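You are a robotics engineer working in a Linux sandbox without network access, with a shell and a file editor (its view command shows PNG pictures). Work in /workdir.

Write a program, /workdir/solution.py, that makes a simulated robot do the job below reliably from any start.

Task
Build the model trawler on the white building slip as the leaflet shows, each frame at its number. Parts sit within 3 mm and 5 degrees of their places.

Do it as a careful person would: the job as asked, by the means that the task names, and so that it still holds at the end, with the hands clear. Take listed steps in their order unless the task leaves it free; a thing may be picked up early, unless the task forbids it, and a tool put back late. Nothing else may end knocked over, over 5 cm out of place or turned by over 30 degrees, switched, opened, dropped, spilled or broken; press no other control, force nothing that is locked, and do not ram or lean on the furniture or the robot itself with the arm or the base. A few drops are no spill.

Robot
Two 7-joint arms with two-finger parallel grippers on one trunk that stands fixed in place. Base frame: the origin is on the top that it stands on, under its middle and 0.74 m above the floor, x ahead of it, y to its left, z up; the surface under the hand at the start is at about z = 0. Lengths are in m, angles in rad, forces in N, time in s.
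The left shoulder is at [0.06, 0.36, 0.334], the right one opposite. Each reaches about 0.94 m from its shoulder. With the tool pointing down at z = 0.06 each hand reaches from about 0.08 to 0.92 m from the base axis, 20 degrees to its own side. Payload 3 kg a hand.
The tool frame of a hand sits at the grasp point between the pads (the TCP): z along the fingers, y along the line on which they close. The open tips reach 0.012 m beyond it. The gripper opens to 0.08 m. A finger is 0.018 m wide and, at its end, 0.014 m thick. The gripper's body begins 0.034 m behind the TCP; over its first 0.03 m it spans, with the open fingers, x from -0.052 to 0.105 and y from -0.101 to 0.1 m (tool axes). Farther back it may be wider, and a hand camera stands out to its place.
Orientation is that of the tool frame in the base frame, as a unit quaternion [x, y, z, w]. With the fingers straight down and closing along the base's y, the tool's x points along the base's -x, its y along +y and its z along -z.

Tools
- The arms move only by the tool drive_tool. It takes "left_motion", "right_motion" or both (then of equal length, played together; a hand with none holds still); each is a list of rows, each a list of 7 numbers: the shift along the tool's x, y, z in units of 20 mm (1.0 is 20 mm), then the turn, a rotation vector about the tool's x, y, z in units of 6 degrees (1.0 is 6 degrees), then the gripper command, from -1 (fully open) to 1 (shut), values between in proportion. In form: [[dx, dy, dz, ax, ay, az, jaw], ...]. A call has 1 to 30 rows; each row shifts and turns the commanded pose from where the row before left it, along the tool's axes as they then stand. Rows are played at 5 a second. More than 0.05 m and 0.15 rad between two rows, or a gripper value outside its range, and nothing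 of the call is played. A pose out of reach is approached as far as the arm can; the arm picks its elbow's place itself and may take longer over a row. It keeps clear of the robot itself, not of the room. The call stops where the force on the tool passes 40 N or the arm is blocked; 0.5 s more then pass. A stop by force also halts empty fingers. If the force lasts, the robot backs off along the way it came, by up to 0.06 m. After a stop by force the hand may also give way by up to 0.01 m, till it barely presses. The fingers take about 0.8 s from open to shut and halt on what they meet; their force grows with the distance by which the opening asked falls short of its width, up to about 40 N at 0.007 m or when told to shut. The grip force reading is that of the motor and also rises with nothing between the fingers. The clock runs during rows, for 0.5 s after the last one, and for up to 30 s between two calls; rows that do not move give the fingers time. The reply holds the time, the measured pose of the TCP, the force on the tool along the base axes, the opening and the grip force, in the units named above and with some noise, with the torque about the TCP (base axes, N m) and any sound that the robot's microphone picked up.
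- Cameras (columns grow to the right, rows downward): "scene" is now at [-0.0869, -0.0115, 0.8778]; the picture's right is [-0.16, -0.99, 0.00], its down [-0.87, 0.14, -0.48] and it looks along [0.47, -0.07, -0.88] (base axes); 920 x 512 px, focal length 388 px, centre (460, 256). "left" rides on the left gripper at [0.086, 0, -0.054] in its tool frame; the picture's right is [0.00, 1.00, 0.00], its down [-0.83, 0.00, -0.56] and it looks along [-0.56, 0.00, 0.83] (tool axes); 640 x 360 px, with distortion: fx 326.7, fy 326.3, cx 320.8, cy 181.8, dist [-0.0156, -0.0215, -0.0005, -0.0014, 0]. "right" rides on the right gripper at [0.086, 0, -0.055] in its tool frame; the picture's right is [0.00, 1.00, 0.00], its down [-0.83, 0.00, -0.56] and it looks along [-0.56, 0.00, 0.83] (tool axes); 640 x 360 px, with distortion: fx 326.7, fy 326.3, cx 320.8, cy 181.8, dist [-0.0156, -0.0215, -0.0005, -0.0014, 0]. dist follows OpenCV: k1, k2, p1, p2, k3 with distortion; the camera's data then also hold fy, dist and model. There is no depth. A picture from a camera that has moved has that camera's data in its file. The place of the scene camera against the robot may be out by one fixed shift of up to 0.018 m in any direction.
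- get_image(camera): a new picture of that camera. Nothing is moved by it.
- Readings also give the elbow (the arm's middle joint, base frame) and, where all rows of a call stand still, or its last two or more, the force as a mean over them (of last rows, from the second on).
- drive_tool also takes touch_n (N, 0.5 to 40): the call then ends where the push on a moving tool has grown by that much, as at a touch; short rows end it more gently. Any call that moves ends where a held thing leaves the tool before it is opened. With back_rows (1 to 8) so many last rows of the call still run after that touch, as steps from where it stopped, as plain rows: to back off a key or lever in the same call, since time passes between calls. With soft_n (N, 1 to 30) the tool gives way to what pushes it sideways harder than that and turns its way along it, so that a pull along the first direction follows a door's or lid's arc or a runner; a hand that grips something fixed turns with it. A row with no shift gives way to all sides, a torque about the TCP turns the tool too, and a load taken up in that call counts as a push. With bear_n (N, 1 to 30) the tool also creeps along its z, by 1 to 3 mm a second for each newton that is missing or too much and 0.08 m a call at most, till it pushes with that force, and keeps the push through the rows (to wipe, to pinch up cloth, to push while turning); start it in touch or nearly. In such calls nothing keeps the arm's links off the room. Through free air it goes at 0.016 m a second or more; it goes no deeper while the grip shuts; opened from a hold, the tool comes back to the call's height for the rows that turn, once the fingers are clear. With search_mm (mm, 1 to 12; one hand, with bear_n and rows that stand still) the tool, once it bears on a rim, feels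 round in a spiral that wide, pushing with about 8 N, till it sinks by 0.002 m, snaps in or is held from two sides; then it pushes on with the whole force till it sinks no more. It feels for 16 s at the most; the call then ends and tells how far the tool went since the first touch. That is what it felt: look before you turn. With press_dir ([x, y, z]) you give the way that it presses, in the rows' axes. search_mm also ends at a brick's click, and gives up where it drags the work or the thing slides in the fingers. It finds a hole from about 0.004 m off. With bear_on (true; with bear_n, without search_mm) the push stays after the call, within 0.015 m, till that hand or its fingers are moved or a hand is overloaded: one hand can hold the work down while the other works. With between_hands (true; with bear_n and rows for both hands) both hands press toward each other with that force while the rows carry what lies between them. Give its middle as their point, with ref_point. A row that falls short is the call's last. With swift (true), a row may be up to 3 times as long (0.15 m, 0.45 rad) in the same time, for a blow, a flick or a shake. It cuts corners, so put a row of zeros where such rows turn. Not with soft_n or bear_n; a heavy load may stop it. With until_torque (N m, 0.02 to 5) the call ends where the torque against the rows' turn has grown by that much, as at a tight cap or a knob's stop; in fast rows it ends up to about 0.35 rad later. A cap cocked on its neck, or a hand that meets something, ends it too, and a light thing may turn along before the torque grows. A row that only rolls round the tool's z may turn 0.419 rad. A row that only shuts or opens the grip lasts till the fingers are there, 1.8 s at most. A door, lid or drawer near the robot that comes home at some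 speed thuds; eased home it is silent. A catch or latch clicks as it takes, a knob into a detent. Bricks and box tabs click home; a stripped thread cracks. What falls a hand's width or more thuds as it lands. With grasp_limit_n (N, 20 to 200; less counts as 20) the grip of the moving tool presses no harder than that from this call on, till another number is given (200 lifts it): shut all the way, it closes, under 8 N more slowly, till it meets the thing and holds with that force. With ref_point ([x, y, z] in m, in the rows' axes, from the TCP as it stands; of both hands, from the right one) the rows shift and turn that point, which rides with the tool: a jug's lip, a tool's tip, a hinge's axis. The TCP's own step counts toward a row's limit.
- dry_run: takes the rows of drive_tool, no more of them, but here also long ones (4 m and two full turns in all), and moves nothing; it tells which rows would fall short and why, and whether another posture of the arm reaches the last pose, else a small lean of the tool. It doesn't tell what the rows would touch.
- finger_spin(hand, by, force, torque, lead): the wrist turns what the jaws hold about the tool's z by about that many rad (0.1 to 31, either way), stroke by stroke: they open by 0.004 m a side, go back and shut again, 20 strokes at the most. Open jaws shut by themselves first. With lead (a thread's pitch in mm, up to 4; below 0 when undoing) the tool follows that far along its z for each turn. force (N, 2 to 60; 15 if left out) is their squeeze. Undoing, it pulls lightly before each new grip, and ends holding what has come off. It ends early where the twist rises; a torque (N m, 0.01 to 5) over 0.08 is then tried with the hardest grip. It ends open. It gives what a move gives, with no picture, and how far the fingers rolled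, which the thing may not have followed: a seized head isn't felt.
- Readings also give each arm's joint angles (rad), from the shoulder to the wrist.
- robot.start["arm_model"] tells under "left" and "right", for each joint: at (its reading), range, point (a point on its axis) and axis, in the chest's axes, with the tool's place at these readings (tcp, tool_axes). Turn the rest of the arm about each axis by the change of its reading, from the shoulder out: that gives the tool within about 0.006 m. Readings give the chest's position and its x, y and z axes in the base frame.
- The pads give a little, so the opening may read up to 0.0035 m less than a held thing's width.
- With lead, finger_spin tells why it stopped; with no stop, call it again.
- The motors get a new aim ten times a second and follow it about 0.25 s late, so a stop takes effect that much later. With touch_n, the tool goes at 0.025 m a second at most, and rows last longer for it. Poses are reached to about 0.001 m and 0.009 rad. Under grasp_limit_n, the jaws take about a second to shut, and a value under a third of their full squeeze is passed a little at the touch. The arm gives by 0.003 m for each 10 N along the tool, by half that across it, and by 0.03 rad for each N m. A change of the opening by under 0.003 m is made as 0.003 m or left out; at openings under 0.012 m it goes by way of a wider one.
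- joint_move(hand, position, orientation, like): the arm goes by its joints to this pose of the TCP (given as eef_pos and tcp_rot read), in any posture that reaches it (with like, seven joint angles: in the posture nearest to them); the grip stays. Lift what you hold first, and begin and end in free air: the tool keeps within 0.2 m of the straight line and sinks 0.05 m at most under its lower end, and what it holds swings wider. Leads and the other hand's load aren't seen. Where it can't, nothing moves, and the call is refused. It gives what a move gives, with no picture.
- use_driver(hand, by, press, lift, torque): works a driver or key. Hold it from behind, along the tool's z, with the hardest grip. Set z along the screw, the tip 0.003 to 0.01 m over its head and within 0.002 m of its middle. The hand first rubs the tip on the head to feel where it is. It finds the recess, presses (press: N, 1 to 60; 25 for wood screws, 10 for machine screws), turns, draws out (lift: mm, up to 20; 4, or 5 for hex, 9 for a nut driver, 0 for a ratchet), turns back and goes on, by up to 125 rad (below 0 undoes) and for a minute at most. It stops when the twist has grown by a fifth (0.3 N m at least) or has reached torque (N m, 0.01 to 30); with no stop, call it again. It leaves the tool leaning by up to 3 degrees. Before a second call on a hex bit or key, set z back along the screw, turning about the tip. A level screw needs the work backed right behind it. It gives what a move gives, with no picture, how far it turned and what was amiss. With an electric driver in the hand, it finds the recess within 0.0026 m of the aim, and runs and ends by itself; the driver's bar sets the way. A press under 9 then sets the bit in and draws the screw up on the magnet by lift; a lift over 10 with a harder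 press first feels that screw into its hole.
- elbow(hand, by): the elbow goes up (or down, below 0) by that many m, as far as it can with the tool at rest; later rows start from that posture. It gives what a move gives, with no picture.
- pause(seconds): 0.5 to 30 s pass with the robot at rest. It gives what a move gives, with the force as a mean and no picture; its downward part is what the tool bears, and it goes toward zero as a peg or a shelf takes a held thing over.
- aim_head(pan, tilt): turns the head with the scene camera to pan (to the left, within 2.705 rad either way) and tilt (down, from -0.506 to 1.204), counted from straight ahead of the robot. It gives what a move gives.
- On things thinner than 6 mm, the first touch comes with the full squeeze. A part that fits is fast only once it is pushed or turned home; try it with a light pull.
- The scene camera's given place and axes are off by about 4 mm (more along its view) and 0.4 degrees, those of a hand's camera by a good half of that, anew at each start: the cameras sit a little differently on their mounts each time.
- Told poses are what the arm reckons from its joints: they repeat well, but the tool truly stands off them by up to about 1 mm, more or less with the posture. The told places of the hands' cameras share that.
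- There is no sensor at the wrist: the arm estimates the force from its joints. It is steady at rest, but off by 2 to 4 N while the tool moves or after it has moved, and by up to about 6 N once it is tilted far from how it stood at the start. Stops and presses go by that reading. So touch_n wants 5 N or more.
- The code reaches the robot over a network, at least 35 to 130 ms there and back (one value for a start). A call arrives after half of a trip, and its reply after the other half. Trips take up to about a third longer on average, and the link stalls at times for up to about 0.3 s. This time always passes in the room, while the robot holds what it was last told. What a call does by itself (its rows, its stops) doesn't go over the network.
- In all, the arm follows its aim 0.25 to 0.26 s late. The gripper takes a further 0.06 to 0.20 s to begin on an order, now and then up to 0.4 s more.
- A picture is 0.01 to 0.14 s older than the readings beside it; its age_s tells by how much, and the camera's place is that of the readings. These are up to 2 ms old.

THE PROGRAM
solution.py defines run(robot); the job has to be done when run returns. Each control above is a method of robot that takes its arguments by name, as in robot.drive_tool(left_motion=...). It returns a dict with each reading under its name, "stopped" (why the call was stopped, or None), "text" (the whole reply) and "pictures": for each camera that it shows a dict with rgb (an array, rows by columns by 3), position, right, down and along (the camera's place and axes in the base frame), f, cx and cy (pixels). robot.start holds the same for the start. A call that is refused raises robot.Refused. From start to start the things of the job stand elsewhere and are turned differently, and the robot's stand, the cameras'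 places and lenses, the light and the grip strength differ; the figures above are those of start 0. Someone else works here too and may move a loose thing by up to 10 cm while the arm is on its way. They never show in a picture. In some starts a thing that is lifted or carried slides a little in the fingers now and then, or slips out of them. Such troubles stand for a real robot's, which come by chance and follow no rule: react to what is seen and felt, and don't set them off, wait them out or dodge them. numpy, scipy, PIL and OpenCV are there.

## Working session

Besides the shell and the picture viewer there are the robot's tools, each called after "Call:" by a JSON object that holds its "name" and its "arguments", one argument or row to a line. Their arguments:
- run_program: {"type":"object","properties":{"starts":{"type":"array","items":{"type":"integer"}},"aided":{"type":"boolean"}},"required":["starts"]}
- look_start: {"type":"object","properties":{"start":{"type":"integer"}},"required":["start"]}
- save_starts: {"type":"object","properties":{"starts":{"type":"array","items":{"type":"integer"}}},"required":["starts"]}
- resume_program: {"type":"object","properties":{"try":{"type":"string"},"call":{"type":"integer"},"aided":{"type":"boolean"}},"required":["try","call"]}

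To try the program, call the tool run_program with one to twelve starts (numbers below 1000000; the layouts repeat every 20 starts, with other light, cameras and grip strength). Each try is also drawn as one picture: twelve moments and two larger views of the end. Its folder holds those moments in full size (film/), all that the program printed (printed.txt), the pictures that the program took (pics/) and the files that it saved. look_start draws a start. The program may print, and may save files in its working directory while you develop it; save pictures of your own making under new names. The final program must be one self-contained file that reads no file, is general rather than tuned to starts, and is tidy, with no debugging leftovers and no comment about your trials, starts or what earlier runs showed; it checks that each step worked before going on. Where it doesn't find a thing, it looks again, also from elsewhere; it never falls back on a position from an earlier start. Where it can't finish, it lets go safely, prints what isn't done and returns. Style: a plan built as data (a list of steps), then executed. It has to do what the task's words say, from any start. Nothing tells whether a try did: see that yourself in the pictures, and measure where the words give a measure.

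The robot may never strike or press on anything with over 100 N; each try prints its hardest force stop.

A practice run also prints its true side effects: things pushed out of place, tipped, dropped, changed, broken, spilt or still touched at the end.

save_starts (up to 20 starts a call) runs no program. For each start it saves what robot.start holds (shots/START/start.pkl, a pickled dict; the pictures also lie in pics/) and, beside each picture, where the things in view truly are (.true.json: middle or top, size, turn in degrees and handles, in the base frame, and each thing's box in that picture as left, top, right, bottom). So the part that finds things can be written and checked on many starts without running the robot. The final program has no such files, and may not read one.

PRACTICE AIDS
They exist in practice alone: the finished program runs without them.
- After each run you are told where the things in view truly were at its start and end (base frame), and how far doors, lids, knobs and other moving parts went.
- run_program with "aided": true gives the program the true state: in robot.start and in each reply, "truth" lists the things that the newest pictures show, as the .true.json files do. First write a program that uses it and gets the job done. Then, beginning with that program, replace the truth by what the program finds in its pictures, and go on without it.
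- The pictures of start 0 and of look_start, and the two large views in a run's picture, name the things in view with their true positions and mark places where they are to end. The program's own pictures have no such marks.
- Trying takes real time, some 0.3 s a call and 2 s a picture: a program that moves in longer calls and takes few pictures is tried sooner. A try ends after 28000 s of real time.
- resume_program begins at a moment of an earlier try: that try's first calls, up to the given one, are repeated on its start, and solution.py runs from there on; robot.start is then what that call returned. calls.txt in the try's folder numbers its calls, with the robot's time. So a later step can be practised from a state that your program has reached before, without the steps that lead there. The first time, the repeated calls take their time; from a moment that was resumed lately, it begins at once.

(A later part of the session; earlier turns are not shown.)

```bash
cd /workdir/dev; cat src/80_work.py src/90_plan.py; cat debug.py drop.py
```

```text
# ------------------------------------------------------- picking and placing

# Sideways offsets at which a part is offered to its seat, in rings around the aim.
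OFFERS = [(0, 0)] + circle(0, 0, 0.7, 6) + circle(0, 0, 1.4, 10) + circle(0, 0, 2.1, 16)


def close_on(hand, part, grasp, opening):
    """Shuts the fingers on the part, which squares itself to them."""
    hand.grip(0)
    if not -4.5 < hand.opening - grasp.width < 2 or hand.opening < 2:
        hand.grip(opening)
        raise Trouble(f"the fingers did not close on the {part.name} as planned")
    miss = inv(hand.pose) @ part.pose @ grasp.tool
    squared = nudge(np.r_[miss[:3, 3], rotvec(miss[:3, :3])] * (1, 0, 1, 0, 1, 0))
    hand.hold(part, squared @ inv(grasp.tool), grasp.width)


def pick_up(site, part):
    """Lifts the part, after making sure from right above that it is still there."""
    try:
        hand, grasp, opening = plan_pick(site, part)
        points = np.vstack([BODY_POINTS, finger_points(opening), finger_points(hand.opening)])
        site.travel(hand, hovering(site, part.pose @ grasp.tool, points, 40))
    finally:
        part.sure = False
    hand.grip(opening)
    seen = fit_one(part.shape, part.pose, [hand.snap()], site.things(part), (2, 2, 0.3, 0.3, 0.3, 2))
    if not seen.sound or part.off(seen.pose) > 5:
        raise Trouble(f"the {part.name} is not where it was")
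    part.pose = seen.pose
    tool = part.pose @ grasp.tool
    grasp.cost += 0.5   # should the part have to be picked up again, other grasps get their turn
    if not hand.glide((shifted(tool, 25 * EZ), 5), (tool, 4), touch=7) and gap(hand.pose, tool)[0] > 2:
        raise Trouble(f"the fingers met something on their way to the {part.name}")
    if grasp.grounded:
        hand.glide((shifted(tool, -6 * EZ), 0.6), touch=5)
        hand.glide((shifted(hand.aim, 0.5 * EZ), 1))
    close_on(hand, part, grasp, opening)
    hand.glide((hovering(site, hand.aim, hand.points), 8))


def pads(hand):
    """Axes between the pads: x level, y the closing axis, z downward."""
    closing = hand.pose[:3, 1]
    level = unit(np.cross(closing, 0.01 * hand.pose[:3, 2] - EZ))
    return pose(hand.pose[:3, 3], np.c_[level, closing, np.cross(level, closing)])


def after_slides(hand, slides):
    """Poses of the held part after slides between the pads: sideways, downward and by an angle."""
    aside, sunk, turn = np.array(list(slides), float).T[..., None]
    return pads(hand) @ poses(aside * EX + sunk * EZ, from_rotvec(turn * EY)) @ inv(pads(hand)) @ hand.load.pose


def around_load(site, hand):
    return site.things(hand.load) + [Thing(BODY, hand.pose), *fingers_at(hand.pose, hand.opening)]


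def fit_load(site, hand, views, starts, spread=(0.7, 1, 0.7, 0.2, 0.7, 0.2)):
    """The best fit of the held part from any of the given poses."""
    fits = [fit([Thing(hand.load.shape, T)], views, around_load(site, hand), pads(hand), spread) for T in starts]
    best, start = max(zip(fits, starts), key=lambda pair: pair[0].merit)
    return replace(best, pose=best.pose @ inv(pads(hand)) @ start)


def sits_as_gripped(site, hand, view):
    """Whether the hand's own view shows the part where it should be in the fingers."""
    kept = fit_load(site, hand, [view], [hand.load.pose])
    starts = after_slides(hand, itertools.product([0], (0, 6), either_way(0, 9, 20)))
    slid = fit_load(site, hand, [view], starts, (0.7, 1, 3, 0.2, 4, 0.2))
    if not kept.sound or slid.merit > kept.merit + 0.06 and hand.load.off(slid.pose) > 3:
        return False
    hand.hold(hand.load, shifted(hand.held, kept.change[1] * EY), hand.width)
    return True


def measure_load(site, hand, views):
    """Finds from both cameras' views how the part sits in the fingers; tells whether they show it."""
    part = hand.load
    guesses = after_slides(hand, RNG.normal((0, 4, 0), (9, 7, 45), (6000, 3)))
    scores = sum(Evidence(view, part.shape, around_load(site, hand)).blur(2).score(guesses) for view in views)
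    starts = [*after_slides(hand, [(0, 0, 0), (0, 7, 0)]), *distinct(part.shape, guesses, scores, 5, 8)[0]]
    kept = fit_load(site, hand, views, [part.pose])
    slid = fit_load(site, hand, views, starts, (3, 0.7, 3, 1, 4, 1))
    if slid.merit > max(kept.merit + 0.04, 0.33) and part.off(slid.pose) > 2:
        hand.hold(part, inv(hand.pose) @ slid.pose, hand.width)
    return max(kept.merit, slid.merit) > 0.33


def inspect_load(site, hand):
    """Lets the other hand look at the held part and at the slip from the side."""
    part = hand.load
    closing = math.degrees(math.atan2(hand.pose[1, 1], hand.pose[0, 1]))
    site.in_doubt = True
    for angles in (either_way(0, 30, 150, 180), either_way(55, 125)):
        target = (apply(part.pose, part.shape.middle) + hand.pose[:3, 3]) / 2 - 10 * EZ
        views = [site.look(target, 240, [closing + angle for angle in angles], -25, [hand.other]), hand.snap()]
        site.follow_board(views)
        if measure_load(site, hand, views):
            return
        site.travel(hand, shifted(hand.aim, 35 * EZ))
    raise Trouble(f"the {part.name} cannot be made out in the fingers")


def insert(site, hand, patience):
    """Lowers the held part into its seat by feel; tells whether the hand got there."""
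    part, axes = hand.load, site.hull[:3, :3]
    home = site.hull @ part.seat @ inv(hand.held)

    def above(height, x=0.0, y=0.0):
        return shifted(home, axes @ (x, y, height))

    def offset():
        return (hand.pose - home)[:3, 3] @ axes

    def is_in():
        return offset()[2] < min(0.4 * part.entry, 8)

    hand.glide((above(part.entry + 10), 8), (above(part.entry + 5), 3), touch=6)
    for k, (x, y) in enumerate(OFFERS[:3 if part.sturdy else patience]):
        if k:
            hand.glide((shifted(hand.aim, 2 * axes[:, 2]), 3), (above(offset()[2] + 2, x, y), 3))
        hand.glide((above(-1.5, x, y), 3), touch=6)
        if part.sturdy and not is_in():
            hand.feel_around(1.5 + k, -axes[:, 2])
        elif offset()[2] < -1.2:
            hand.glide((above(-7, x, y), 1), touch=5)
        if is_in():
            along, _, height = offset()
            hand.hold(part, inv(above(height - np.clip(height, -1, 1), along)) @ site.hull @ part.seat, hand.width)
            return True
    return False


def let_go(site, hand, opening):
    """Stands the hull upright by the held part, opens the fingers and draws them away."""
    part = hand.load
    site.move_hull(site.upright)
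    hand.glide((shifted(site.hull @ part.seat @ inv(hand.held), 0.3 * EZ), 1.5))
    hand.load, part.pose, part.placed = None, site.hull @ part.seat, True
    hand.grip(opening)
    hand.glide((shifted(hand.aim, 12 * EZ), 4), (hovering(site, hand.aim, hand.points, 35), 10))


def present(site):
    """Brings the held part above its seat, in the other hand if need be; returns the opening for letting go there."""
    for _ in range(3):
        hand = site.holder
        opening = plan_put(site, hand)
        if opening:
            site.travel(hand, hovering(site, site.hull @ hand.load.seat @ inv(hand.held), hand.points))
            return opening
        hand_over(site, hand)
    raise Trouble(f"neither hand gets a good hold of the {site.holder.load.name}")


def seat(site, part):
    """Carries the held part to the hull, seats it and lets go; returns a view of it."""
    for attempt, patience in enumerate((17, 17, 33)):
        opening, view = present(site), site.holder.snap()
        if attempt or not sits_as_gripped(site, site.holder, view):
            inspect_load(site, site.holder)
            opening, view = present(site), site.holder.snap()
        hand = site.holder
        site.measure_hull([view], part.onto)
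        if insert(site, hand, patience):
            let_go(site, hand, opening)
            return hand.snap()
        hand.glide((shifted(hand.aim, (part.entry + 3) * site.hull[:3, 2]), 5))
    raise Trouble(f"the {part.name} does not go into its seat")


def hand_over(site, giver):
    """Passes the held part to the other hand, which takes it so that it can be seated."""
    part, taker = giver.load, giver.other
    hold = Grasp(inv(giver.held), giver.width, 0)
    plans = plan_handovers(site, part, [hold], np.array([[0 if hand is giver else np.inf] for hand in site.hands]))
    if not plans:
        raise Trouble(f"the {part.name} has to be laid down and taken anew")
    _, _, grasp, place = plans[0]
    site.travel(giver, place @ hold.tool)
    taker.grip(WIDE_OPEN)
    site.travel(taker, part.pose @ grasp.tool @ STAND_OFF)
    waiting = taker.aim
    try:
        if not measure_load(site, giver, [giver.snap(), taker.snap()]):
            raise Trouble(f"the {part.name} does not sit in the fingers as it should")
        tool = part.pose @ grasp.tool
        taker.grip(grasp.width + RELAY_SPARE)
        if not taker.glide((tool @ pose((0, 0, -45)), 5), (tool, 4), touch=9):
            raise Trouble(f"the fingers met something on their way to the {part.name}")
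        close_on(taker, part, grasp, grasp.width + RELAY_SPARE)
    except Trouble:
        taker.glide((waiting, 8))
        raise
    giver.load = None
    giver.grip(min(hold.width + 12, WIDE_OPEN))
    giver.glide((giver.aim @ STAND_OFF, 8))


def set_down(site):
    """Lays what a hand holds on a free spot of the board."""
    hand = site.holder
    if not hand:
        return
    part, tool = hand.load, plan_rest(site, hand)
    site.travel(hand, hovering(site, tool, hand.points))
    hand.glide((shifted(tool, 20 * EZ), 5), (shifted(tool, -4 * EZ), 2), touch=6)
    hand.load, part.sure = None, False
    hand.grip(min(hand.width + 16, WIDE_OPEN))
    hand.rise_clear(site.airspace())


def is_seated(site, part, views):
    site.measure_hull(views, part.onto)
    seen = fit_one(part.shape, part.pose, views, site.things(part), (1.5, 1.5, 1.5, 2, 2, 2))
    return seen.sound and part.is_at(seen.pose)


def confirm(site, part):
    """Makes sure from two sides that the part sits in its place."""
    if not is_seated(site, part, site.look_around(apply(part.pose, part.shape.middle), 180, ignoring=site.built)):
        part.placed = part.sure = False
        raise Trouble(f"the {part.name} does not sit in its place")


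def install(site, part):
    set_down(site)
    if site.in_doubt:
        site.check_board()
    if not part.sure:
        site.locate(part)
        part.placed = part.is_at(site.hull @ part.seat)
    if not part.placed:
        pick_up(site, part)
        if not is_seated(site, part, [seat(site, part)]) or "stringer" in part.name:
            confirm(site, part)


def right_hull(site, handle):
    """Stands the hull upright by pinching a part on top of it where that belongs."""
    grasps = [grasp for grasp in handle.grasps if abs(grasp.tool[1, 1]) > 0.99]
    costs, openings = access(site, handle, handle.pose, grasps, PUT_SPARES[:2])
    for h, i in cheapest(costs + [grasp.cost for grasp in grasps]):
        hand = site.hands[h]
        site.travel(hand, hovering(site, handle.pose @ grasps[i].tool, hand.points, 40))
        hand.grip(openings[i])
        if hand.glide((handle.pose @ grasps[i].tool, 4), touch=7):
            hand.grip(grasps[i].width + 8, 0)
            site.move_hull(site.upright)
            hand.glide((handle.pose @ grasps[i].tool, 1))
            hand.grip(grasps[i].width + 4, openings[i])
        hand.glide((hovering(site, hand.aim, hand.points, 40), 8))


def inspect_boat(site):
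    """Checks that the hull stands upright and that the parts in sight are in place, and mends what is not."""
    views = site.look_around(apply(site.hull, (0, 0, SHEER)), 240, 3, ignoring=site.built)
    site.measure_hull(views)
    if abs(site.lean) > 0.9:
        right_hull(site, next(part for part in site.parts if part.onto))
        raise Trouble("the hull was leaning")
    for part in site.parts:
        if part.onto and not (part.placed and is_seated(site, part, views)):
            if part.placed:
                confirm(site, part)
            else:
                install(site, part)
                raise Trouble(f"the {part.name} had to be seated again")


# ---------------------------------------------------------------- the plan

@dataclass
class Step:
    stage: int  # steps of one stage may be done in any order
    title: str
    action: object
    arguments: tuple = ()
    tries: int = 3


def find_missing(site):
    for part in site.parts:
        if not part.sure:
            site.locate(part)


def clear_hands(site):
    set_down(site)
    for hand in sorted(site.hands, key=lambda h: h.at_home):
        site.park(hand)


def make_plan(site):
    plan = [Step(0, "survey the table", Site.survey), Step(1, "find all parts", find_missing)]
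    for stage, parts in enumerate(site.kit, 2):
        plan += [Step(stage, f"seat the {part.name}", install, (part,), 8) for part in parts]
    return plan + [Step(plan[-1].stage + 1, "inspect the boat", inspect_boat, tries=6)]


def carry_out(site, plan):
    """Works through the steps till one runs out of tries; returns those that are not done."""
    plan = list(plan)
    while plan and plan[0].tries:
        step = plan.pop(0)
        step.tries -= 1
        try:
            step.action(site, *step.arguments)
        except Trouble as trouble:
            print(f"{step.title}: {trouble}")
            site.in_doubt = True
            peers = sum(other.stage == step.stage for other in plan)
            plan.insert(peers if isinstance(trouble, Blocked) else 0, step)
    return plan


def run(robot):
    site = Site(robot)
    undone = carry_out(site, make_plan(site))
    undone += carry_out(site, [Step(0, "take the hands away", clear_hands)])
    print("Not done: " + "; ".join(step.title for step in undone) if undone else "The trawler is built.")


# ================= development hooks (not part of the final program)
import pickle as _pk, time as _tm, sys as _sys, traceback as _tb
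np.set_printoptions(precision=2,suppress=True,linewidth=200)
_D={'n':0,'calls':0,'log':None,'site':None,'truth':[],'quiet':0,'t':0}
def _log(*a):
    if _D['log'] is None: _D['log']=open('log.txt','w')
    print(f"#{_D['calls']} t{_D['t']:.0f}",*a,file=_D['log'],flush=True)
def _say(T): return f"{T[:3,3].round(1)} yaw {math.degrees(math.atan2(T[1,0],T[0,0])):.1f} tilt {math.degrees(math.acos(min(1,abs(T[2,2])))):.1f}"
def _fs(f): return f"s{f.support:.2f} m{f.match:.2f} n{f.points}"
def _wrap(owner,name,after=None,before=None):
    f=owner[name] if isinstance(owner,dict) else getattr(owner,name)
    def g(*a,**k):
        if before: before(*a,**k)
        r=f(*a,**k)
        if after: after(r,*a,**k)
        return r
    if isinstance(owner,dict): owner[name]=g
    else: setattr(owner,name,g)
_G=globals()
def _name(shape):
    s=_D['site']
    return next((getattr(t,'name',n) for t,n in [(s.board,'board'),(s.slip,'slip'),(s.leaflet,'leaflet')]+[(p,'') for p in s.parts] if t.shape is shape),'?')
def _state(s):
    return dict(poses=[t.pose for t in (s.board,s.leaflet,s.slip)],hull=s.hull,parts=[{k:v for k,v in vars(p).items() if k in('pose','sure','placed')} for p in s.parts],
        stands=[(next(i for i,p in enumerate(s.parts) if p.stand is t.shape),t.pose) for t in s.stands],
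        hands=[dict(offset=h.camera.offset,casts=h.camera.casts[:6],aim=h.aim,asked=h.asked,load=s.parts.index(h.load) if h.load else None,held=h.held,width=h.width) for h in s.hands])
def _restore(s,d):
    for t,T in zip((s.board,s.leaflet,s.slip),d['poses']): t.pose=T
    s.hull=d['hull']; s.stands=[Thing(s.parts[i].stand,T) for i,T in d['stands']]
    for p,v in zip(s.parts,d['parts']): vars(p).update(v)
    for h,v in zip(s.hands,d['hands']):
        h.camera.offset,h.camera.casts,h.aim,h.asked,h.held,h.width=v['offset'],list(v['casts']),v['aim'],v['asked'],v['held'],v['width']; h.load=None if v['load'] is None else s.parts[v['load']]
def _snap(self):
    a=self.rig.robot.get_image(camera=self.name); _D['calls']+=1; _D['truth']=a.get('truth',[])
    why=[f.name for f in _tb.extract_stack()[:-1] if f.name not in('g','look','look_around','<listcomp>')][-1]
    p=dict(a['pictures'][self.name]); p['png']=cv2.imencode('.png',np.asarray(p.pop('rgb'),np.uint8))[1]
    _pk.dump(dict(pictures={self.name:p},truth=_D['truth'],state={k:v for k,v in self.rig.readings.items() if k not in('pictures','truth')},site=_state(_D['site']),call=_D['calls']),open(f"{_D['n']:03d}_{self.name}_{why}.pkl",'wb'))
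    _log('SNAP',_D['n'],self.name,why,_truths()); _D['n']+=1
    return View(a['pictures'][self.name],self.camera,self.pose,self.opening)
def _truths():
    p=_D.get('part'); out=''
    if p is None or p.pose is None: return out
    for q in dict.fromkeys([p,_D['site'].parts[0]]):
        c=apply(q.pose,q.shape.middle); ts=[t for t in _D['truth'] if q.name.split()[0 if 'frame' in q.name or 'deck' in q.name else -1] in t['name']]
        if ts:
            t=min(ts,key=lambda t:np.linalg.norm(np.array(t['centre'])*1000-c)); out+=f" TRUE {q.name} d{(np.array(t['centre'])*1000-c).round(1)} yaw {t.get('yaw')} tilt {t.get('tilt',0)}"
    return out
def _called(r,rig,control,**k):
    s=[l for l in rig.readings.get('text','').split('\n') if l.startswith('stops so far')]
    if s and s!=_D.get('stops'): _D['stops']=s; _log('!!TROUBLE FORCESTOP in next call',control,s[0],r)
    _D['calls']+=1; _D['t']=rig.readings['time_s']; _D['last']=control[0]+('T' if 'touch_n' in k else 'S' if 'search_mm' in k else '')
def _arr(h,goal,stopped,may): _log(' ',_D['last'],h.name[0],goal[:3,3].round(1),'err',(h.pose-goal)[:3,3].round(1),rotvec((h.pose@inv(goal))[:3,:3]).round(1),'F',h.reading('contact_force'),f'w{h.opening:.1f}',(stopped or '')[20:70])
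def _fit(r,things,views,scene,frame,*a,**k):
    if not _D['quiet']: _log('  FIT',_name(things[0].shape) if len(things)==1 else 'hull',_fs(r),'d',r.change,_say(r.pose))
def _q(*a,**k): _D['quiet']=1; _D['t0']=_tm.process_time()
def _ident(r,shape,*a,**k): _D['quiet']=0; _log('IDENT',_name(shape),f"{_tm.process_time()-_D['t0']:.1f}s",' | '.join(_fs(f)+' '+_say(f.pose) for f in r[:3]))
def _step(title,site,part=None):
    _D['part']=part
    _log('=== STEP',part.name if part else title); _pk.dump(_state(site),open(f"state_{_D['calls']:03d}.pk",'wb'))
def _tr(self,*a): Exception.__init__(self,*a); _log('!!TROUBLE',*a)
def _hook():
    Hand.snap=_snap; Trouble.__init__=_tr
    _wrap(Rig,'call',_called); _wrap(Hand,'_arrived',before=_arr); _wrap(_G,'fit',_fit); _wrap(_G,'identify',_ident,_q)
    for n in ('install','find_missing','inspect_boat','clear_hands'): _wrap(_G,n,before=lambda *a,n=n:_step(n,*a))
    _wrap(Hand,'grip',lambda r,h,*a:_log('  grip',a,f'{h.opening:.1f}',h.reading('grip_force'),'F',h.reading('contact_force')))
    _wrap(Site,'__init__',lambda r,s,*a:_D.update(site=s))
    _wrap(_G,'calibrate',lambda r,c,*a:_log('CAL',c.offset[:3,3],_say(r[0]),r[1]))
    _gs=lambda g:f"at {g.tool[:3,3]} x {g.tool[:3,0]} z {g.tool[:3,2]} cost {g.cost:.2f}"
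    _wrap(_G,'plan_pick',lambda m,s,p:_log('PLAN',p.name,_say(p.pose),m[0].name,_gs(m[1]),'open',m[2]))
    _wrap(_G,'plan_handovers',lambda m,*a:_log('RELAY',m and (m[0][0],_gs(m[0][2]),m[0][3][:3].ravel())))
    for n in ('insert','is_seated','sits_as_gripped','measure_load','plan_put'): _wrap(_G,n,lambda r,*a,n=n,**k:_log(n.upper(),r))
    _wrap(_G,'fit_load',lambda f,s,h,v,*a:(_D.update(quiet=0),_log('  LOAD',len(v),_fs(f),f'merit {f.merit:.2f} off {h.load.off(f.pose):.1f} d',apply(f.pose,h.load.shape.middle)-apply(h.load.pose,h.load.shape.middle),rotvec((inv(h.pose)@f.pose@inv(h.held))[:3,:3]))),_q)
    for n in ('hand_over','set_down','let_go','inspect_load','right_hull'): _wrap(_G,n,before=lambda s,*a,n=n,**k:(n!='set_down' or s.holder) and _log('>>',n))

# development only: lets parts fall on their way, to practise the recovery
import random as _rnd, os as _os
_R=_rnd.Random(); _dropped=set(); _present=present; _P=dict(keel=0.5,frame=0.3,stringer=0.35,deck=0.4,wheelhouse=0.6,mast=0.7)
def present(site):
    hand=site.holder; part=hand.load
    if part.name not in _dropped:
        _dropped.add(part.name)
        if _R.random()<next(v for k,v in _P.items() if k in part.name) and plan_put(site,hand):
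            goal=hovering(site,site.hull@part.seat@inv(hand.held),hand.points); f=_R.uniform(0.05,1); A=hand.aim
            mix=lambda f:pose(A[:3,3]+f*(goal-A)[:3,3],from_rotvec(f*rotvec((goal@inv(A))[:3,:3]))@A[:3,:3])
            T=mix(f); T=shifted(T,max(0,8-site.airspace().room(apply(T,hand.points),8))*EZ); site.travel(hand,T)
            _log('>> DROP%.1f'%f); hand.load=None; part.sure=False; hand.asked=hand.width+3.5
            hand.glide((shifted(hand.aim,unit((goal-A)[:3,3])*25*(f<0.9)),8)); hand.grip(hand.width+14)
            raise Trouble('test drop')
    return _present(site)
_carry=carry_out
def carry_out(site,plan):
    left=[]
    while plan:
        plan=_carry(site,plan)
        if plan:
            _log('!!TROUBLE GAVEUP',plan[0].title); left.append(plan.pop(0))
            if not any(k in left[-1].title for k in('frame','stringer','wheel')) or len(left)>1: return left+plan
    return left
_print=print
def print(*a,**k):
    if k or a[0].startswith(('Not done','The trawler')): _print(*[x[:90] if not k else x for x in a],**k)
```

```bash
cd /workdir; tail -40 solution.py; ls runs | tr '\n' ' '; echo; ls runs/015_start26 | tr '\n' ' ' | cut -c1-2500; echo; cat dev/dv.py dev/ed.py
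```

```text
def run(robot):
    for w in range(77,50,-3):
        r=robot.drive_tool(left_motion=[[0,0,0,0,0,0,1-w/40]])
        print(w,r['time_s'],r['left_width'],r['left_grip_force'],r['left_contact_force'],r['left_eef_pos'],(r['stopped'] or '')[40:90])
002_start1 003_start0 004_start0 005_start0 006_start3 007_start1 008_start1 009_start13 009_start15 009_start2 009_start5 009_start7 009_start9 010_start5 011_start1 011_start13 011_start16 011_start5 012_start0 013_start0 013_start13 013_start15 013_start16 013_start17 013_start2 013_start3 013_start4 014_start0 014_start1 014_start13 014_start15 014_start16 014_start2 014_start3 014_start5 015_start20 015_start24 015_start26 015_start27 015_start28 015_start29 015_start30 015_start31 015_start32 015_start34 015_start38 015_start39 016_start40 016_start41 016_start42 016_start43 016_start44 016_start45 016_start46 016_start47 017_start44 018_start44 019_start44 020_start44 021_start44 022_start44 
000_left_find_slip.pkl 001_left_calibrate.pkl 002_left_calibrate.pkl 003_left_calibrate.pkl 004_left_calibrate.pkl 005_left_survey.pkl 006_left_survey.pkl 007_right_calibrate.pkl 008_right_calibrate.pkl 009_right_calibrate.pkl 010_right_calibrate.pkl 011_right_survey.pkl 012_right_survey.pkl 013_right_pick_up.pkl 014_right_seat.pkl 015_right_install.pkl 016_right_pick_up.pkl 017_right_check_board.pkl 018_right_check_board.pkl 019_right_examine.pkl 020_right_examine.pkl 021_right_check_board.pkl 022_right_check_board.pkl 023_right_examine.pkl 024_right_examine.pkl 025_right_check_board.pkl 026_right_check_board.pkl 027_right_examine.pkl 028_right_examine.pkl 029_right_check_board.pkl 030_right_check_board.pkl 031_right_examine.pkl 032_right_examine.pkl 033_right_check_board.pkl 034_right_check_board.pkl 035_right_examine.pkl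 036_right_examine.pkl 037_right_check_board.pkl 038_right_check_board.pkl 039_right_examine.pkl 040_right_examine.pkl calls.txt film film.png log.txt pics printed.txt solution.py state_000.pk state_031.pk state_048.pk state_106.pk 

"""dev helpers: load the sources, recorded pictures, overlays"""
import glob,pickle,time,os,sys
for f in sorted(glob.glob('/workdir/dev/src/*.py')): exec(compile(open(f).read(),f,'exec'))
from PIL import Image,ImageDraw
from scipy.spatial import cKDTree
np.set_printoptions(precision=2,suppress=True,linewidth=170)
RUNS='/workdir/runs/'
class Run:
    def __init__(s,name,cams=None):
        s.name=name; s.files=sorted(glob.glob(RUNS+name+'/[0-9]*.pkl')); s.cams=cams or {'left':Camera(),'right':Camera()}; s.cache={}
    def find(s,pat): return [i for i,f in enumerate(s.files) if pat in os.path.basename(f)]
    def view(s,i):
        if isinstance(i,str): i=s.find(i)[0]
        if i not in s.cache:
            a=pickle.load(open(s.files[i],'rb')); h=list(a['pictures'])[0]; st=a['state']
            if 'png' in a['pictures'][h]: a['pictures'][h]['rgb']=cv2.imdecode(a['pictures'][h]['png'],1)
            v=View(a['pictures'][h],s.cams[h],pose(np.array(st[h+'_eef_pos'])*1000,Rotation.from_quat(st[h+'_tcp_rot']).as_matrix()),st[h+'_width']*1000)
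            v.name=os.path.basename(s.files[i])[:-4]; v.hand=h; v.truth=a.get('truth',[]); v.state=st; v.site=a.get('site'); v.call=a.get('call'); s.cache[i]=v
        return s.cache[i]
def overlay(v,things,scene=(),scale=3,crop=True,pad=25,gamma=0.7,size=None):
    L=v.render(list(scene)+list(things)); pts=np.concatenate([v.pixels(v.edge_points(t,L)[0]) for t in things])
    lo,hi=np.array([0,0]),v.size
    if crop is True and len(pts): lo=np.maximum(pts.min(0)-pad,0).astype(int); hi=np.minimum(pts.max(0)+pad,v.size).astype(int)
    elif crop is not True and crop: lo,hi=np.array(crop[:2]),np.array(crop[2:])
    if size: scale=min(size[0]/(hi-lo)[0],size[1]/(hi-lo)[1])
    im=((v.rgb[lo[1]:hi[1],lo[0]:hi[0]]/255)**gamma*255).astype(np.uint8)
    I=Image.fromarray(im).resize(tuple(((hi-lo)*scale).astype(int)),Image.BICUBIC); d=ImageDraw.Draw(I)
    for x,y in (pts-lo+0.5)*scale: d.ellipse([x-0.9,y-0.9,x+0.9,y+0.9],fill=(255,0,255))
    I=I.rotate(180); ImageDraw.Draw(I).text((2,2),getattr(v,'name',''),fill=(255,255,0)); return I
def stack(ims,out='/workdir/dev/a.png',cols=2):
    rows=[ims[i:i+cols] for i in range(0,len(ims),cols)]
    W=Image.new('RGB',(max(sum(i.width for i in r) for r in rows),sum(max(i.height for i in r) for r in rows))); y=0
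    for r in rows:
        x=0
        for i in r: W.paste(i,(x,y)); x+=i.width
        y+=max(i.height for i in r)
    W.save(out)
BOAT=rot(EZ,-90)
YCS={'start0':0,'start1':0,'start2':100,'start3':100,'start5':100,'start7':100,'start9':100,'start13':-100,'start15':-50}
def calib(r,say=False):
    yc=r.yc=YCS[r.name.split('_')[1]]; r.slip={}; f='/workdir/dev/cal_'+r.name+'.pk'
    for h in r.cams:
        vs=[r.view(i) for i in (r.find(h+'_over')+r.find(h+'_cal'))[:8]]
        if os.path.exists(f) and not say: r.cams[h].offset,r.slip[h]=pickle.load(open(f,'rb'))[h]; continue
        t=time.time(); r.slip[h],s=calibrate(r.cams[h],vs,Thing(slip_shape(),pose((357,yc,26),BOAT)),[])
        o=r.cams[h].offset; print(r.name,h,o[:3,3],np.radians(rotvec(o[:3,:3]))*1000,'slip',r.slip[h][:3,3],rotvec(r.slip[h][:3,:3]@BOAT.T),round(s,2),r.cams[h].cast,round(time.time()-t,1))
    pickle.dump({h:(r.cams[h].offset,r.slip[h]) for h in r.cams},open(f,'wb'))
    r.cache.clear(); return r

def nominal(S):
    """parts at their start places, from the slip pose S"""
    def at(x,y,z,yaw=-90): return S@inv(pose((357.35,0,26),BOAT))@pose((357.35+x,y,z),rot(EZ,yaw))
    P={'slip':Thing(slip_shape(),S),'keel':Thing(keel_shape(),at(-88,0,70))}
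    for k,(x,y) in {1:(0,260),2:(-60,-280),3:(120,260),4:(60,-280),5:(-60,260),6:(0,-280),7:(60,260)}.items(): P['f%d'%k]=Thing(frame_shape(k-1),at(x,y,60,0))
    P['s0']=Thing(stringer_shape(),at(-140,-145,20)); P['s1']=Thing(stringer_shape(),at(-140,125,20))
    P['aft']=Thing(aft_deck_shape(),at(118,73.8,10)); P['fore']=Thing(fore_deck_shape(),at(118,-79.7,10)); P['mast']=Thing(mast_shape(),at(130,-325,72))
    return P
def others(P,*n): return [t for k,t in P.items() if k not in n]
def edge_cost(v,things,under):
    L=v.render(things,under)
    p,a,pa,pb=(np.concatenate(x) for x in zip(*(v.edge_points(t,L) for t in things)))
    if len(p)<3: return np.zeros(0)
    sl,sc=v.profiles(v.pixels(p),a,pa,pb,4)
    pk=np.pad((sl[:,1:-1]>=sl[:,:-2])&(sl[:,1:-1]>sl[:,2:]),((0,0),(1,1))); pl=np.arange(sl.shape[1])/2-4
    k=np.clip((sc*pk/(1+(pl/1.5)**2)).argmax(1),1,len(pl)-2); r=np.arange(len(k))
    f=pl[k]+np.clip((sl[r,k+1]-sl[r,k-1])/(4*(2*sl[r,k]-sl[r,k-1]-sl[r,k+1])+1e-9),-.3,.3)
    return np.minimum(1,3*sc[r,k])*pk[r,k]/(1+(f/1.0)**2)
def tune(make,x,cases,steps=(1,0.5,0.25),spread=(1.5,1.5,0.3,0.2,0.2,1.5),free=None):
    """cases: [pose, views, scene]"""
    x=dict(x); U=[[v.render(c[2]) for v in c[1]] for c in cases]
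    def val(x):
        s=make(**x); return np.concatenate([edge_cost(v,[Thing(s,c[0])],u) for c,us in zip(cases,U) for v,u in zip(c[1],us)]).mean()
    for st in steps:
        if spread:
            for c in cases: c[0]=fit([Thing(make(**x),c[0])],c[1],c[2],c[0],spread,(5,3)).pose
        b=val(x)
        for k in free or x:
            for d in (st,-st):
                ok=False
                while True:
                    y=dict(x); y[k]+=d; c=val(y)
                    if c>b+2e-4: x,b,ok=y,c,True
                    else: break
                if ok: break
        print(round(b,3),x)
    return x
ALL=['004_start0','006_start3','007_start1','009_start2','009_start5','009_start7','009_start9','009_start13','009_start15']
def stands(P):
    return {'st_'+k:Thing({'k':KEEL_STAND,'f':FRAME_STAND,'s':STRINGER_STAND,'m':MAST_STAND}[k[0]],t.pose) for k,t in P.items() if k not in('slip','aft','fore','wh')}
import json
def true_wh(n):
    t=[t for c in('scene','right','left') for t in json.load(open(f'/workdir/shots/{n%20}/pics/000_{c}.true.json'))['things'] if 'wheelhouse' in t['name']]
    return t[0] if t else None
def say(T): return f"{T[:3,3].round(1)} yaw {math.degrees(math.atan2(T[1,0],T[0,0])):.1f} tilt {math.degrees(math.acos(min(1,T[2,2]))):.1f}"
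def err(shape,A,B): return cKDTree(apply(A,shape.table[0])).query(apply(B,shape.table[0]))[0].max()
class _Rob:
    def __init__(s,n): s.start=pickle.load(open(f'/workdir/shots/{n%20}/start.pkl','rb'))
def restore(s,d):
    for t,T in zip((s.board,s.leaflet,s.slip),d['poses']): t.pose=T
    s.hull=d['hull']; s.stands=[Thing(s.parts[i].stand,T) for i,T in d['stands']]
    for p,v in zip(s.parts,d['parts']): vars(p).update(v)
    for h,v in zip(s.hands,d['hands']):
        h.camera.offset,h.camera.casts,h.aim,h.asked,h.held,h.width=v['offset'],list(v['casts']),v['aim'],v['asked'],v['held'],v['width']; h.load=None if v['load'] is None else s.parts[v['load']]
_SITE={}
def at(run,*ns):
    """site as it was at the last of the pictures, and their views"""
    n=int(run.split('start')[1])
    if n not in _SITE: _SITE[n]=Site(_Rob(n))
    s=_SITE[n]; r=Run(run); a=pickle.load(open(r.files[ns[-1]],'rb')); restore(s,a['site']); s.hands[0].rig.readings=a['state']
    r.cams={h.name:h.camera for h in s.hands}
    return s,[r.view(i) for i in ns]
def part(s,name): return next(p for p in s.parts if name in p.name)
def raw(v): 
    I=Image.fromarray(((v.rgb/255)**0.8*255).astype(np.uint8)).rotate(180); ImageDraw.Draw(I).text((2,2),v.name,fill=(255,255,0)); return I
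def truth_of(v,p):
    key=p.name.split()[0 if 'frame' in p.name or 'deck' in p.name else -1]
    return [t for t in v.truth if key in t['name']]
def sheet(cases,cols=3,half=(105,70),scale=2):
    """cases: (run, snap, place or None, part name): crops around the place"""
    ims=[]
    for run,n,place,name in cases:
        s,(v,)=at(run,n); p=part(s,name); place=apply(p.pose,p.shape.middle) if place is None else np.array(place,float)
        k=2 if name in('keel','stringer') or 'stringer' in name or 'deck' in name else 1; h=np.array(half)*k
        c=np.clip(v.pixels(apply(inv(v.pose),place)),h,v.size-h).astype(int); v.name=run[-2:]+' '+v.name
        ims.append(overlay(v,[p],s.things(p),scale=scale/k,crop=(*(c-h),*(c+h))))
    stack(ims,cols=cols)
def sub(f,a,b,n=1):
    f='/workdir/dev/'+f; s=open(f).read(); assert s.count(a)>=1,(f,a); s=s.replace(a,b) if n==0 else s.replace(a,b,n); open(f,'w').write(s)
def cut(f,a,b,new):
    f='/workdir/dev/'+f; s=open(f).read(); i=s.index(a); j=s.index(b,i) if b else len(s); open(f,'w').write(s[:i]+new+s[j:])
```

```bash
cd /workdir/dev; cat fake.py lg.py; grep -n "STEP\|TROUBLE" ../runs/015_start26/log.txt | cut -c1-150
```

```text
"""kinematic stand-in for the robot: pictures are drawn from the models; checks code paths and planning only"""
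from dv import *
exec(open('/workdir/dev/debug.py').read().replace("_G=globals()","import dv; _G=vars(dv)"))
class Fake:
    class Refused(Exception): pass
    def __init__(s,n,tweak=None):
        st=s.start=pickle.load(open(f'/workdir/shots/{n}/start.pkl','rb')); s.st={k:v for k,v in st.items() if k!='pictures'}
        tr={t['name']:t for c in('scene','right','left') for t in json.load(open(f'/workdir/shots/{n}/pics/000_{c}.true.json'))['things'] if t['centre'][2]<0.3}
        yc=round(tr['plywood keel']['centre'][1]*100+1.75)*10; P=nominal(pose((357.35,yc,26),BOAT)); w=tr.get('trawler wheelhouse',dict(centre=(0.4,yc/1000-0.35,0.029),yaw=20,tilt=0))
        R=rot(EZ,w['yaw'])@rot(EY,-w['tilt']) if w['tilt']>45 else rot(EY if w['centre'][0]>0.545 else EX,w['tilt'])@rot(EZ,w['yaw']); P['wh']=Thing(wheelhouse_shape(),pose(np.array(w['centre'])*1000-2*R[:,2],R))
        s.P=P; s.fixed=list(stands(P).values())+[Thing(board_shape(),shifted(P['slip'].pose,(0,-10,-16))),Thing(leaflet_shape(),pose((tr['leaflet']['centre'][0]*1000-96,tr['leaflet']['centre'][1]*1000,0),rot(EY,28)))]
        if tweak: tweak(P)
        s.arm={h:Arm(st['arm_model'][h],pose((0,0,334.1))) for h in('left','right')}; s.held={}
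        s.T={h:pose(np.array(st[h+'_eef_pos'])*1000,Rotation.from_quat(st[h+'_tcp_rot']).as_matrix()) for h in s.arm}
        c=[np.mean(p[:2],0).tolist()+[(p[3]+2*p[4])/3] for p in PAINTS.values()]+[[0,0,-0.45]]; c=np.array(c); l=np.c_[c[:,0],0*c[:,0],c[:,1]]
        s.col=220*np.exp(l-l.mean(1,keepdims=True)+c[:,2:])
    def _set(s,h,T,q):
        s.T[h]=T; s.st=dict(s.st); s.st.update({h+'_eef_pos':T[:3,3]/1000,h+'_tcp_rot':Rotation.from_matrix(T[:3,:3]).as_quat(),h+'_joint angles':q,'stopped':None})
        if h in s.held: s.held[h][0].pose=T@s.held[h][1]
        return s.st
    def joint_move(s,hand,position,orientation,like):
        s.st['time_s']+=0.8+np.abs(np.array(like)-s.st[hand+'_joint angles']).max()/0.75
        return s._set(hand,pose(np.array(position)*1000,Rotation.from_quat(orientation).as_matrix()),like)
    def pause(s,seconds): return s.st
    def drive_tool(s,**k):
        h='left' if 'left_motion' in k else 'right'; T=s.T[h]; rows=k[h+'_motion']; assert len(rows)<=30; s.st['time_s']+=0.5+0.2*len(rows)
        for r in rows: assert np.linalg.norm(r[:3])<2.5 and np.linalg.norm(r[3:6])<1.43 and abs(r[6])<=1; T=T@nudge(np.array(r[:6])*[20,20,20,6,6,6])
        w=(1-r[6])*40; stop=None
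        if 'touch_n' in k:
            ground=10*(abs(T[1,3]-s.P['slip'].pose[1,3]+10)<380 and abs(T[0,3]-357)<180); lack=ground-apply(T,finger_points(20))[:,2].min()
            if h in s.held:
                t,H,_=s.held[h]; key=next(a for a,b in s.P.items() if b is t); Q=T@H
                lack={'s0':81,'s1':81,'wh':121,'mast':152}.get(key,86)-Q[2,3] if (np.abs(Q-s.P['slip'].pose)[:2,3]<(45,170)).all() else ground-apply(Q,t.shape.outline)[:,2].min()
            if lack>0: T=shifted(T,lack*EZ); stop='touch'
        if w==0 and h not in s.held:
            for t in s.P.values():
                p=apply(inv(T)@t.pose,np.vstack([(lambda g:g[lies_on(g,c,n)])(grid_over(c,n,900)) for c,n,_ in t.shape.faces if np.linalg.norm(area_vector(c))>1])) if np.linalg.norm(t.pose[:3,3]-T[:3,3])<t.shape.radius+30 else np.zeros((0,3))
                p=p[(abs(p[:,0])<9)&(abs(p[:,2]-3)<9)&(abs(p[:,1])<s.st[h+'_width']*500)]
                if len(p): s.held[h]=(t,inv(T)@t.pose,np.ptp(p[:,1]))
        if w>0 and h in s.held:
            t=s.held.pop(h)[0]
            if t in (s.P['s0'],s.P['s1']) and 80<t.pose[2,3]<95: t.pose[2,3]=81
        s.st[h+'_width']=(s.held[h][2] if h in s.held else w)/1000
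        q,c=s.arm[h].solve(T,np.array(s.st[h+'_joint angles']))
        if not np.isfinite(c[0]): print('ROWS OUT OF REACH',h,T[:3,3])
        s._set(h,T,q[0]); s.st['stopped']=stop; return s.st
    def get_image(s,camera):
        C=s.T[camera]@pose(LENS_PLACE,np.c_[EY,np.cross(LENS_AXIS,EY),LENS_AXIS]); L=Lens(C,(980.,980.),(961,541),(1920,1080))
        L.fingers=[Thing(FINGER,s.T[h]@pose(R=rot(EZ,t))@pose((0,s.st[h+'_width']*500,0))) for t in(0,180) for h in s.T]
        th=list(s.P.values())+s.fixed; n,p,f=L.render(th); N=np.vstack([EZ]+[t.shape.table[2]@t.pose[:3,:3].T for t in L.fingers+th])
        p[f==0]=PAINT_NO['white']; rgb=np.float32(s.col)[p]*np.float32(0.8+N@[0.1,0.06,0.25])[f][...,None]
        rgb=cv2.GaussianBlur(cv2.resize(rgb,(640,360),interpolation=cv2.INTER_AREA),(0,0),0.7)+RNG.normal(size=(360,640,1))
        return {'pictures':{camera:dict(rgb=rgb.clip(0,255).astype(np.uint8),position=C[:3,3]/1000,right=C[:3,0],down=C[:3,1],along=C[:3,2],f=980/3,cx=320,cy=180)}}
if __name__=='__main__':
    n=int(sys.argv[1]); d=f'/tmp/fake{n}'; os.system(f'rm -rf {d}; mkdir {d}'); os.chdir(d); _hook(); F=Fake(n); t=time.time(); dv.run(F); print(time.time()-t,F.st['time_s'])
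"""compact digest of a run's log: lg.py run [step-substring]"""
import sys,re,glob
sq=lambda s:re.sub(r'\s+',' ',s).replace('[ ','[').replace(' ]',']')
def r1(s): return '['+' '.join(f'{float(x):.1f}' for x in s.split())+']'
def digest(run):
    L=open(f'{run}/log.txt').read().split('\n'); why=''; out=[]; fits=[]; n=0
    for l in L:
        l=sq(l); m=re.match(r'#(\d+) t(\d+) (.*)',l)
        if not m: continue
        c,t,x=m.groups()
        if x.startswith('=== STEP'): out.append(f'\n#{c} {x[9:].replace("seat the ","")}:')
        elif x.startswith('SNAP'): why=x.split()[3]; n=x.split()[1]; fits=[]; loads=[]
        elif x.startswith('PLAN '): out.append(re.search(r'(left|right)',x).group(1)[0].upper())
        elif x.startswith('FIT'):
            m=re.match(r'FIT (.*) s(\S+) m(\S+) n(\d+) d \[(.*?)\]',x); fits.append((float(m.group(2)),float(m.group(3)),r1(m.group(5))))
            if why=='pick_up' and (fits[-1][0]<0.55 or fits[-1][1]<0.55) or m.group(1)=='hull' and (fits[-1][0]<0.48 or fits[-1][1]<0.45): out.append(f'{m.group(1)[:4]}?{n}{fits[-1][:2]}')
        elif x.startswith('LOAD'):
            m=re.match(r'LOAD \d s(\S+) m(\S+) n\d+ merit (\S+) off (\S+) d \[(.*?)\] \[(.*?)\]',x); loads.append((float(m.group(3)),m.group(4),r1(m.group(5)),m.group(6).split()[1]))
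        elif x.startswith('SITS') or x.startswith('MEASURE_LOAD'):
            if 'False' in x or x[0]=='M': out.append(f"{'SUSP' if x[0]=='S' else 'MEAS'+x[13]}{n}({loads[0][0]:.2f}"+''.join(f'>{b[0]:.2f} {b[2]} {b[3]}deg' for b in loads[1:])+')')
        elif re.match('d[TS] ',x) and (x[1]=='S' or re.search(r'w[\d.]+ \S',x)):
            m=re.search(r'err \[(.*?)\]',x)
            if x[1]=='S': out.append('S')
            elif out[-1]!='S': out.append('T%.0f'%(float(m.group(1).split()[2])-1.5))
            else: out[-1]='S.'
        elif x.startswith('!!'): out.append(f'!!#{c}/{n}'+x[9:])
        elif x.startswith('>>') and 'let_go' not in x: out.append(x.replace(' ',''))
        elif x.startswith('IS_SEATED') and ('False' in x or fits[-1][0]<0.48): out.append(f"{'UNSEATED' if 'False' in x else 'seated?'}{n}{fits[-1]}")
        elif x.endswith('False') or x.endswith('None'): out.append(x.split()[0]+'=no')
    return ' '.join(out)+f' t={t}'
if __name__=='__main__':
    for run in sorted(glob.glob(f'/workdir/runs/{sys.argv[1]}'+('*' if '_' not in sys.argv[1] else ''))):
        rows=digest(run).split('\n')
        if len(sys.argv)<3: rows=[r for r in rows if not re.fullmatch(r'(#\d+ [^:]*:( [LR]( T-?\d+)?( S\.?)?)? ?)?',r)]
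        print('==',run.split('/')[-1]); print('\n'.join(rows))
1:#0 t0 === STEP survey the table
58:#31 t45 === STEP find all parts
59:#31 t45 === STEP seat the keel
91:#48 t114 === STEP seat the frame 1
104:#56 t127 !!TROUBLE the frame 1 slipped out of the fingers
120:#66 t141 !!TROUBLE no hand can get at the frame 1
134:#74 t155 !!TROUBLE no hand can get at the frame 1
148:#82 t168 !!TROUBLE no hand can get at the frame 1
162:#90 t182 !!TROUBLE no hand can get at the frame 1
176:#98 t195 !!TROUBLE no hand can get at the frame 1
190:#106 t209 !!TROUBLE no hand can get at the frame 1
191:#106 t209 === STEP take the hands away
```

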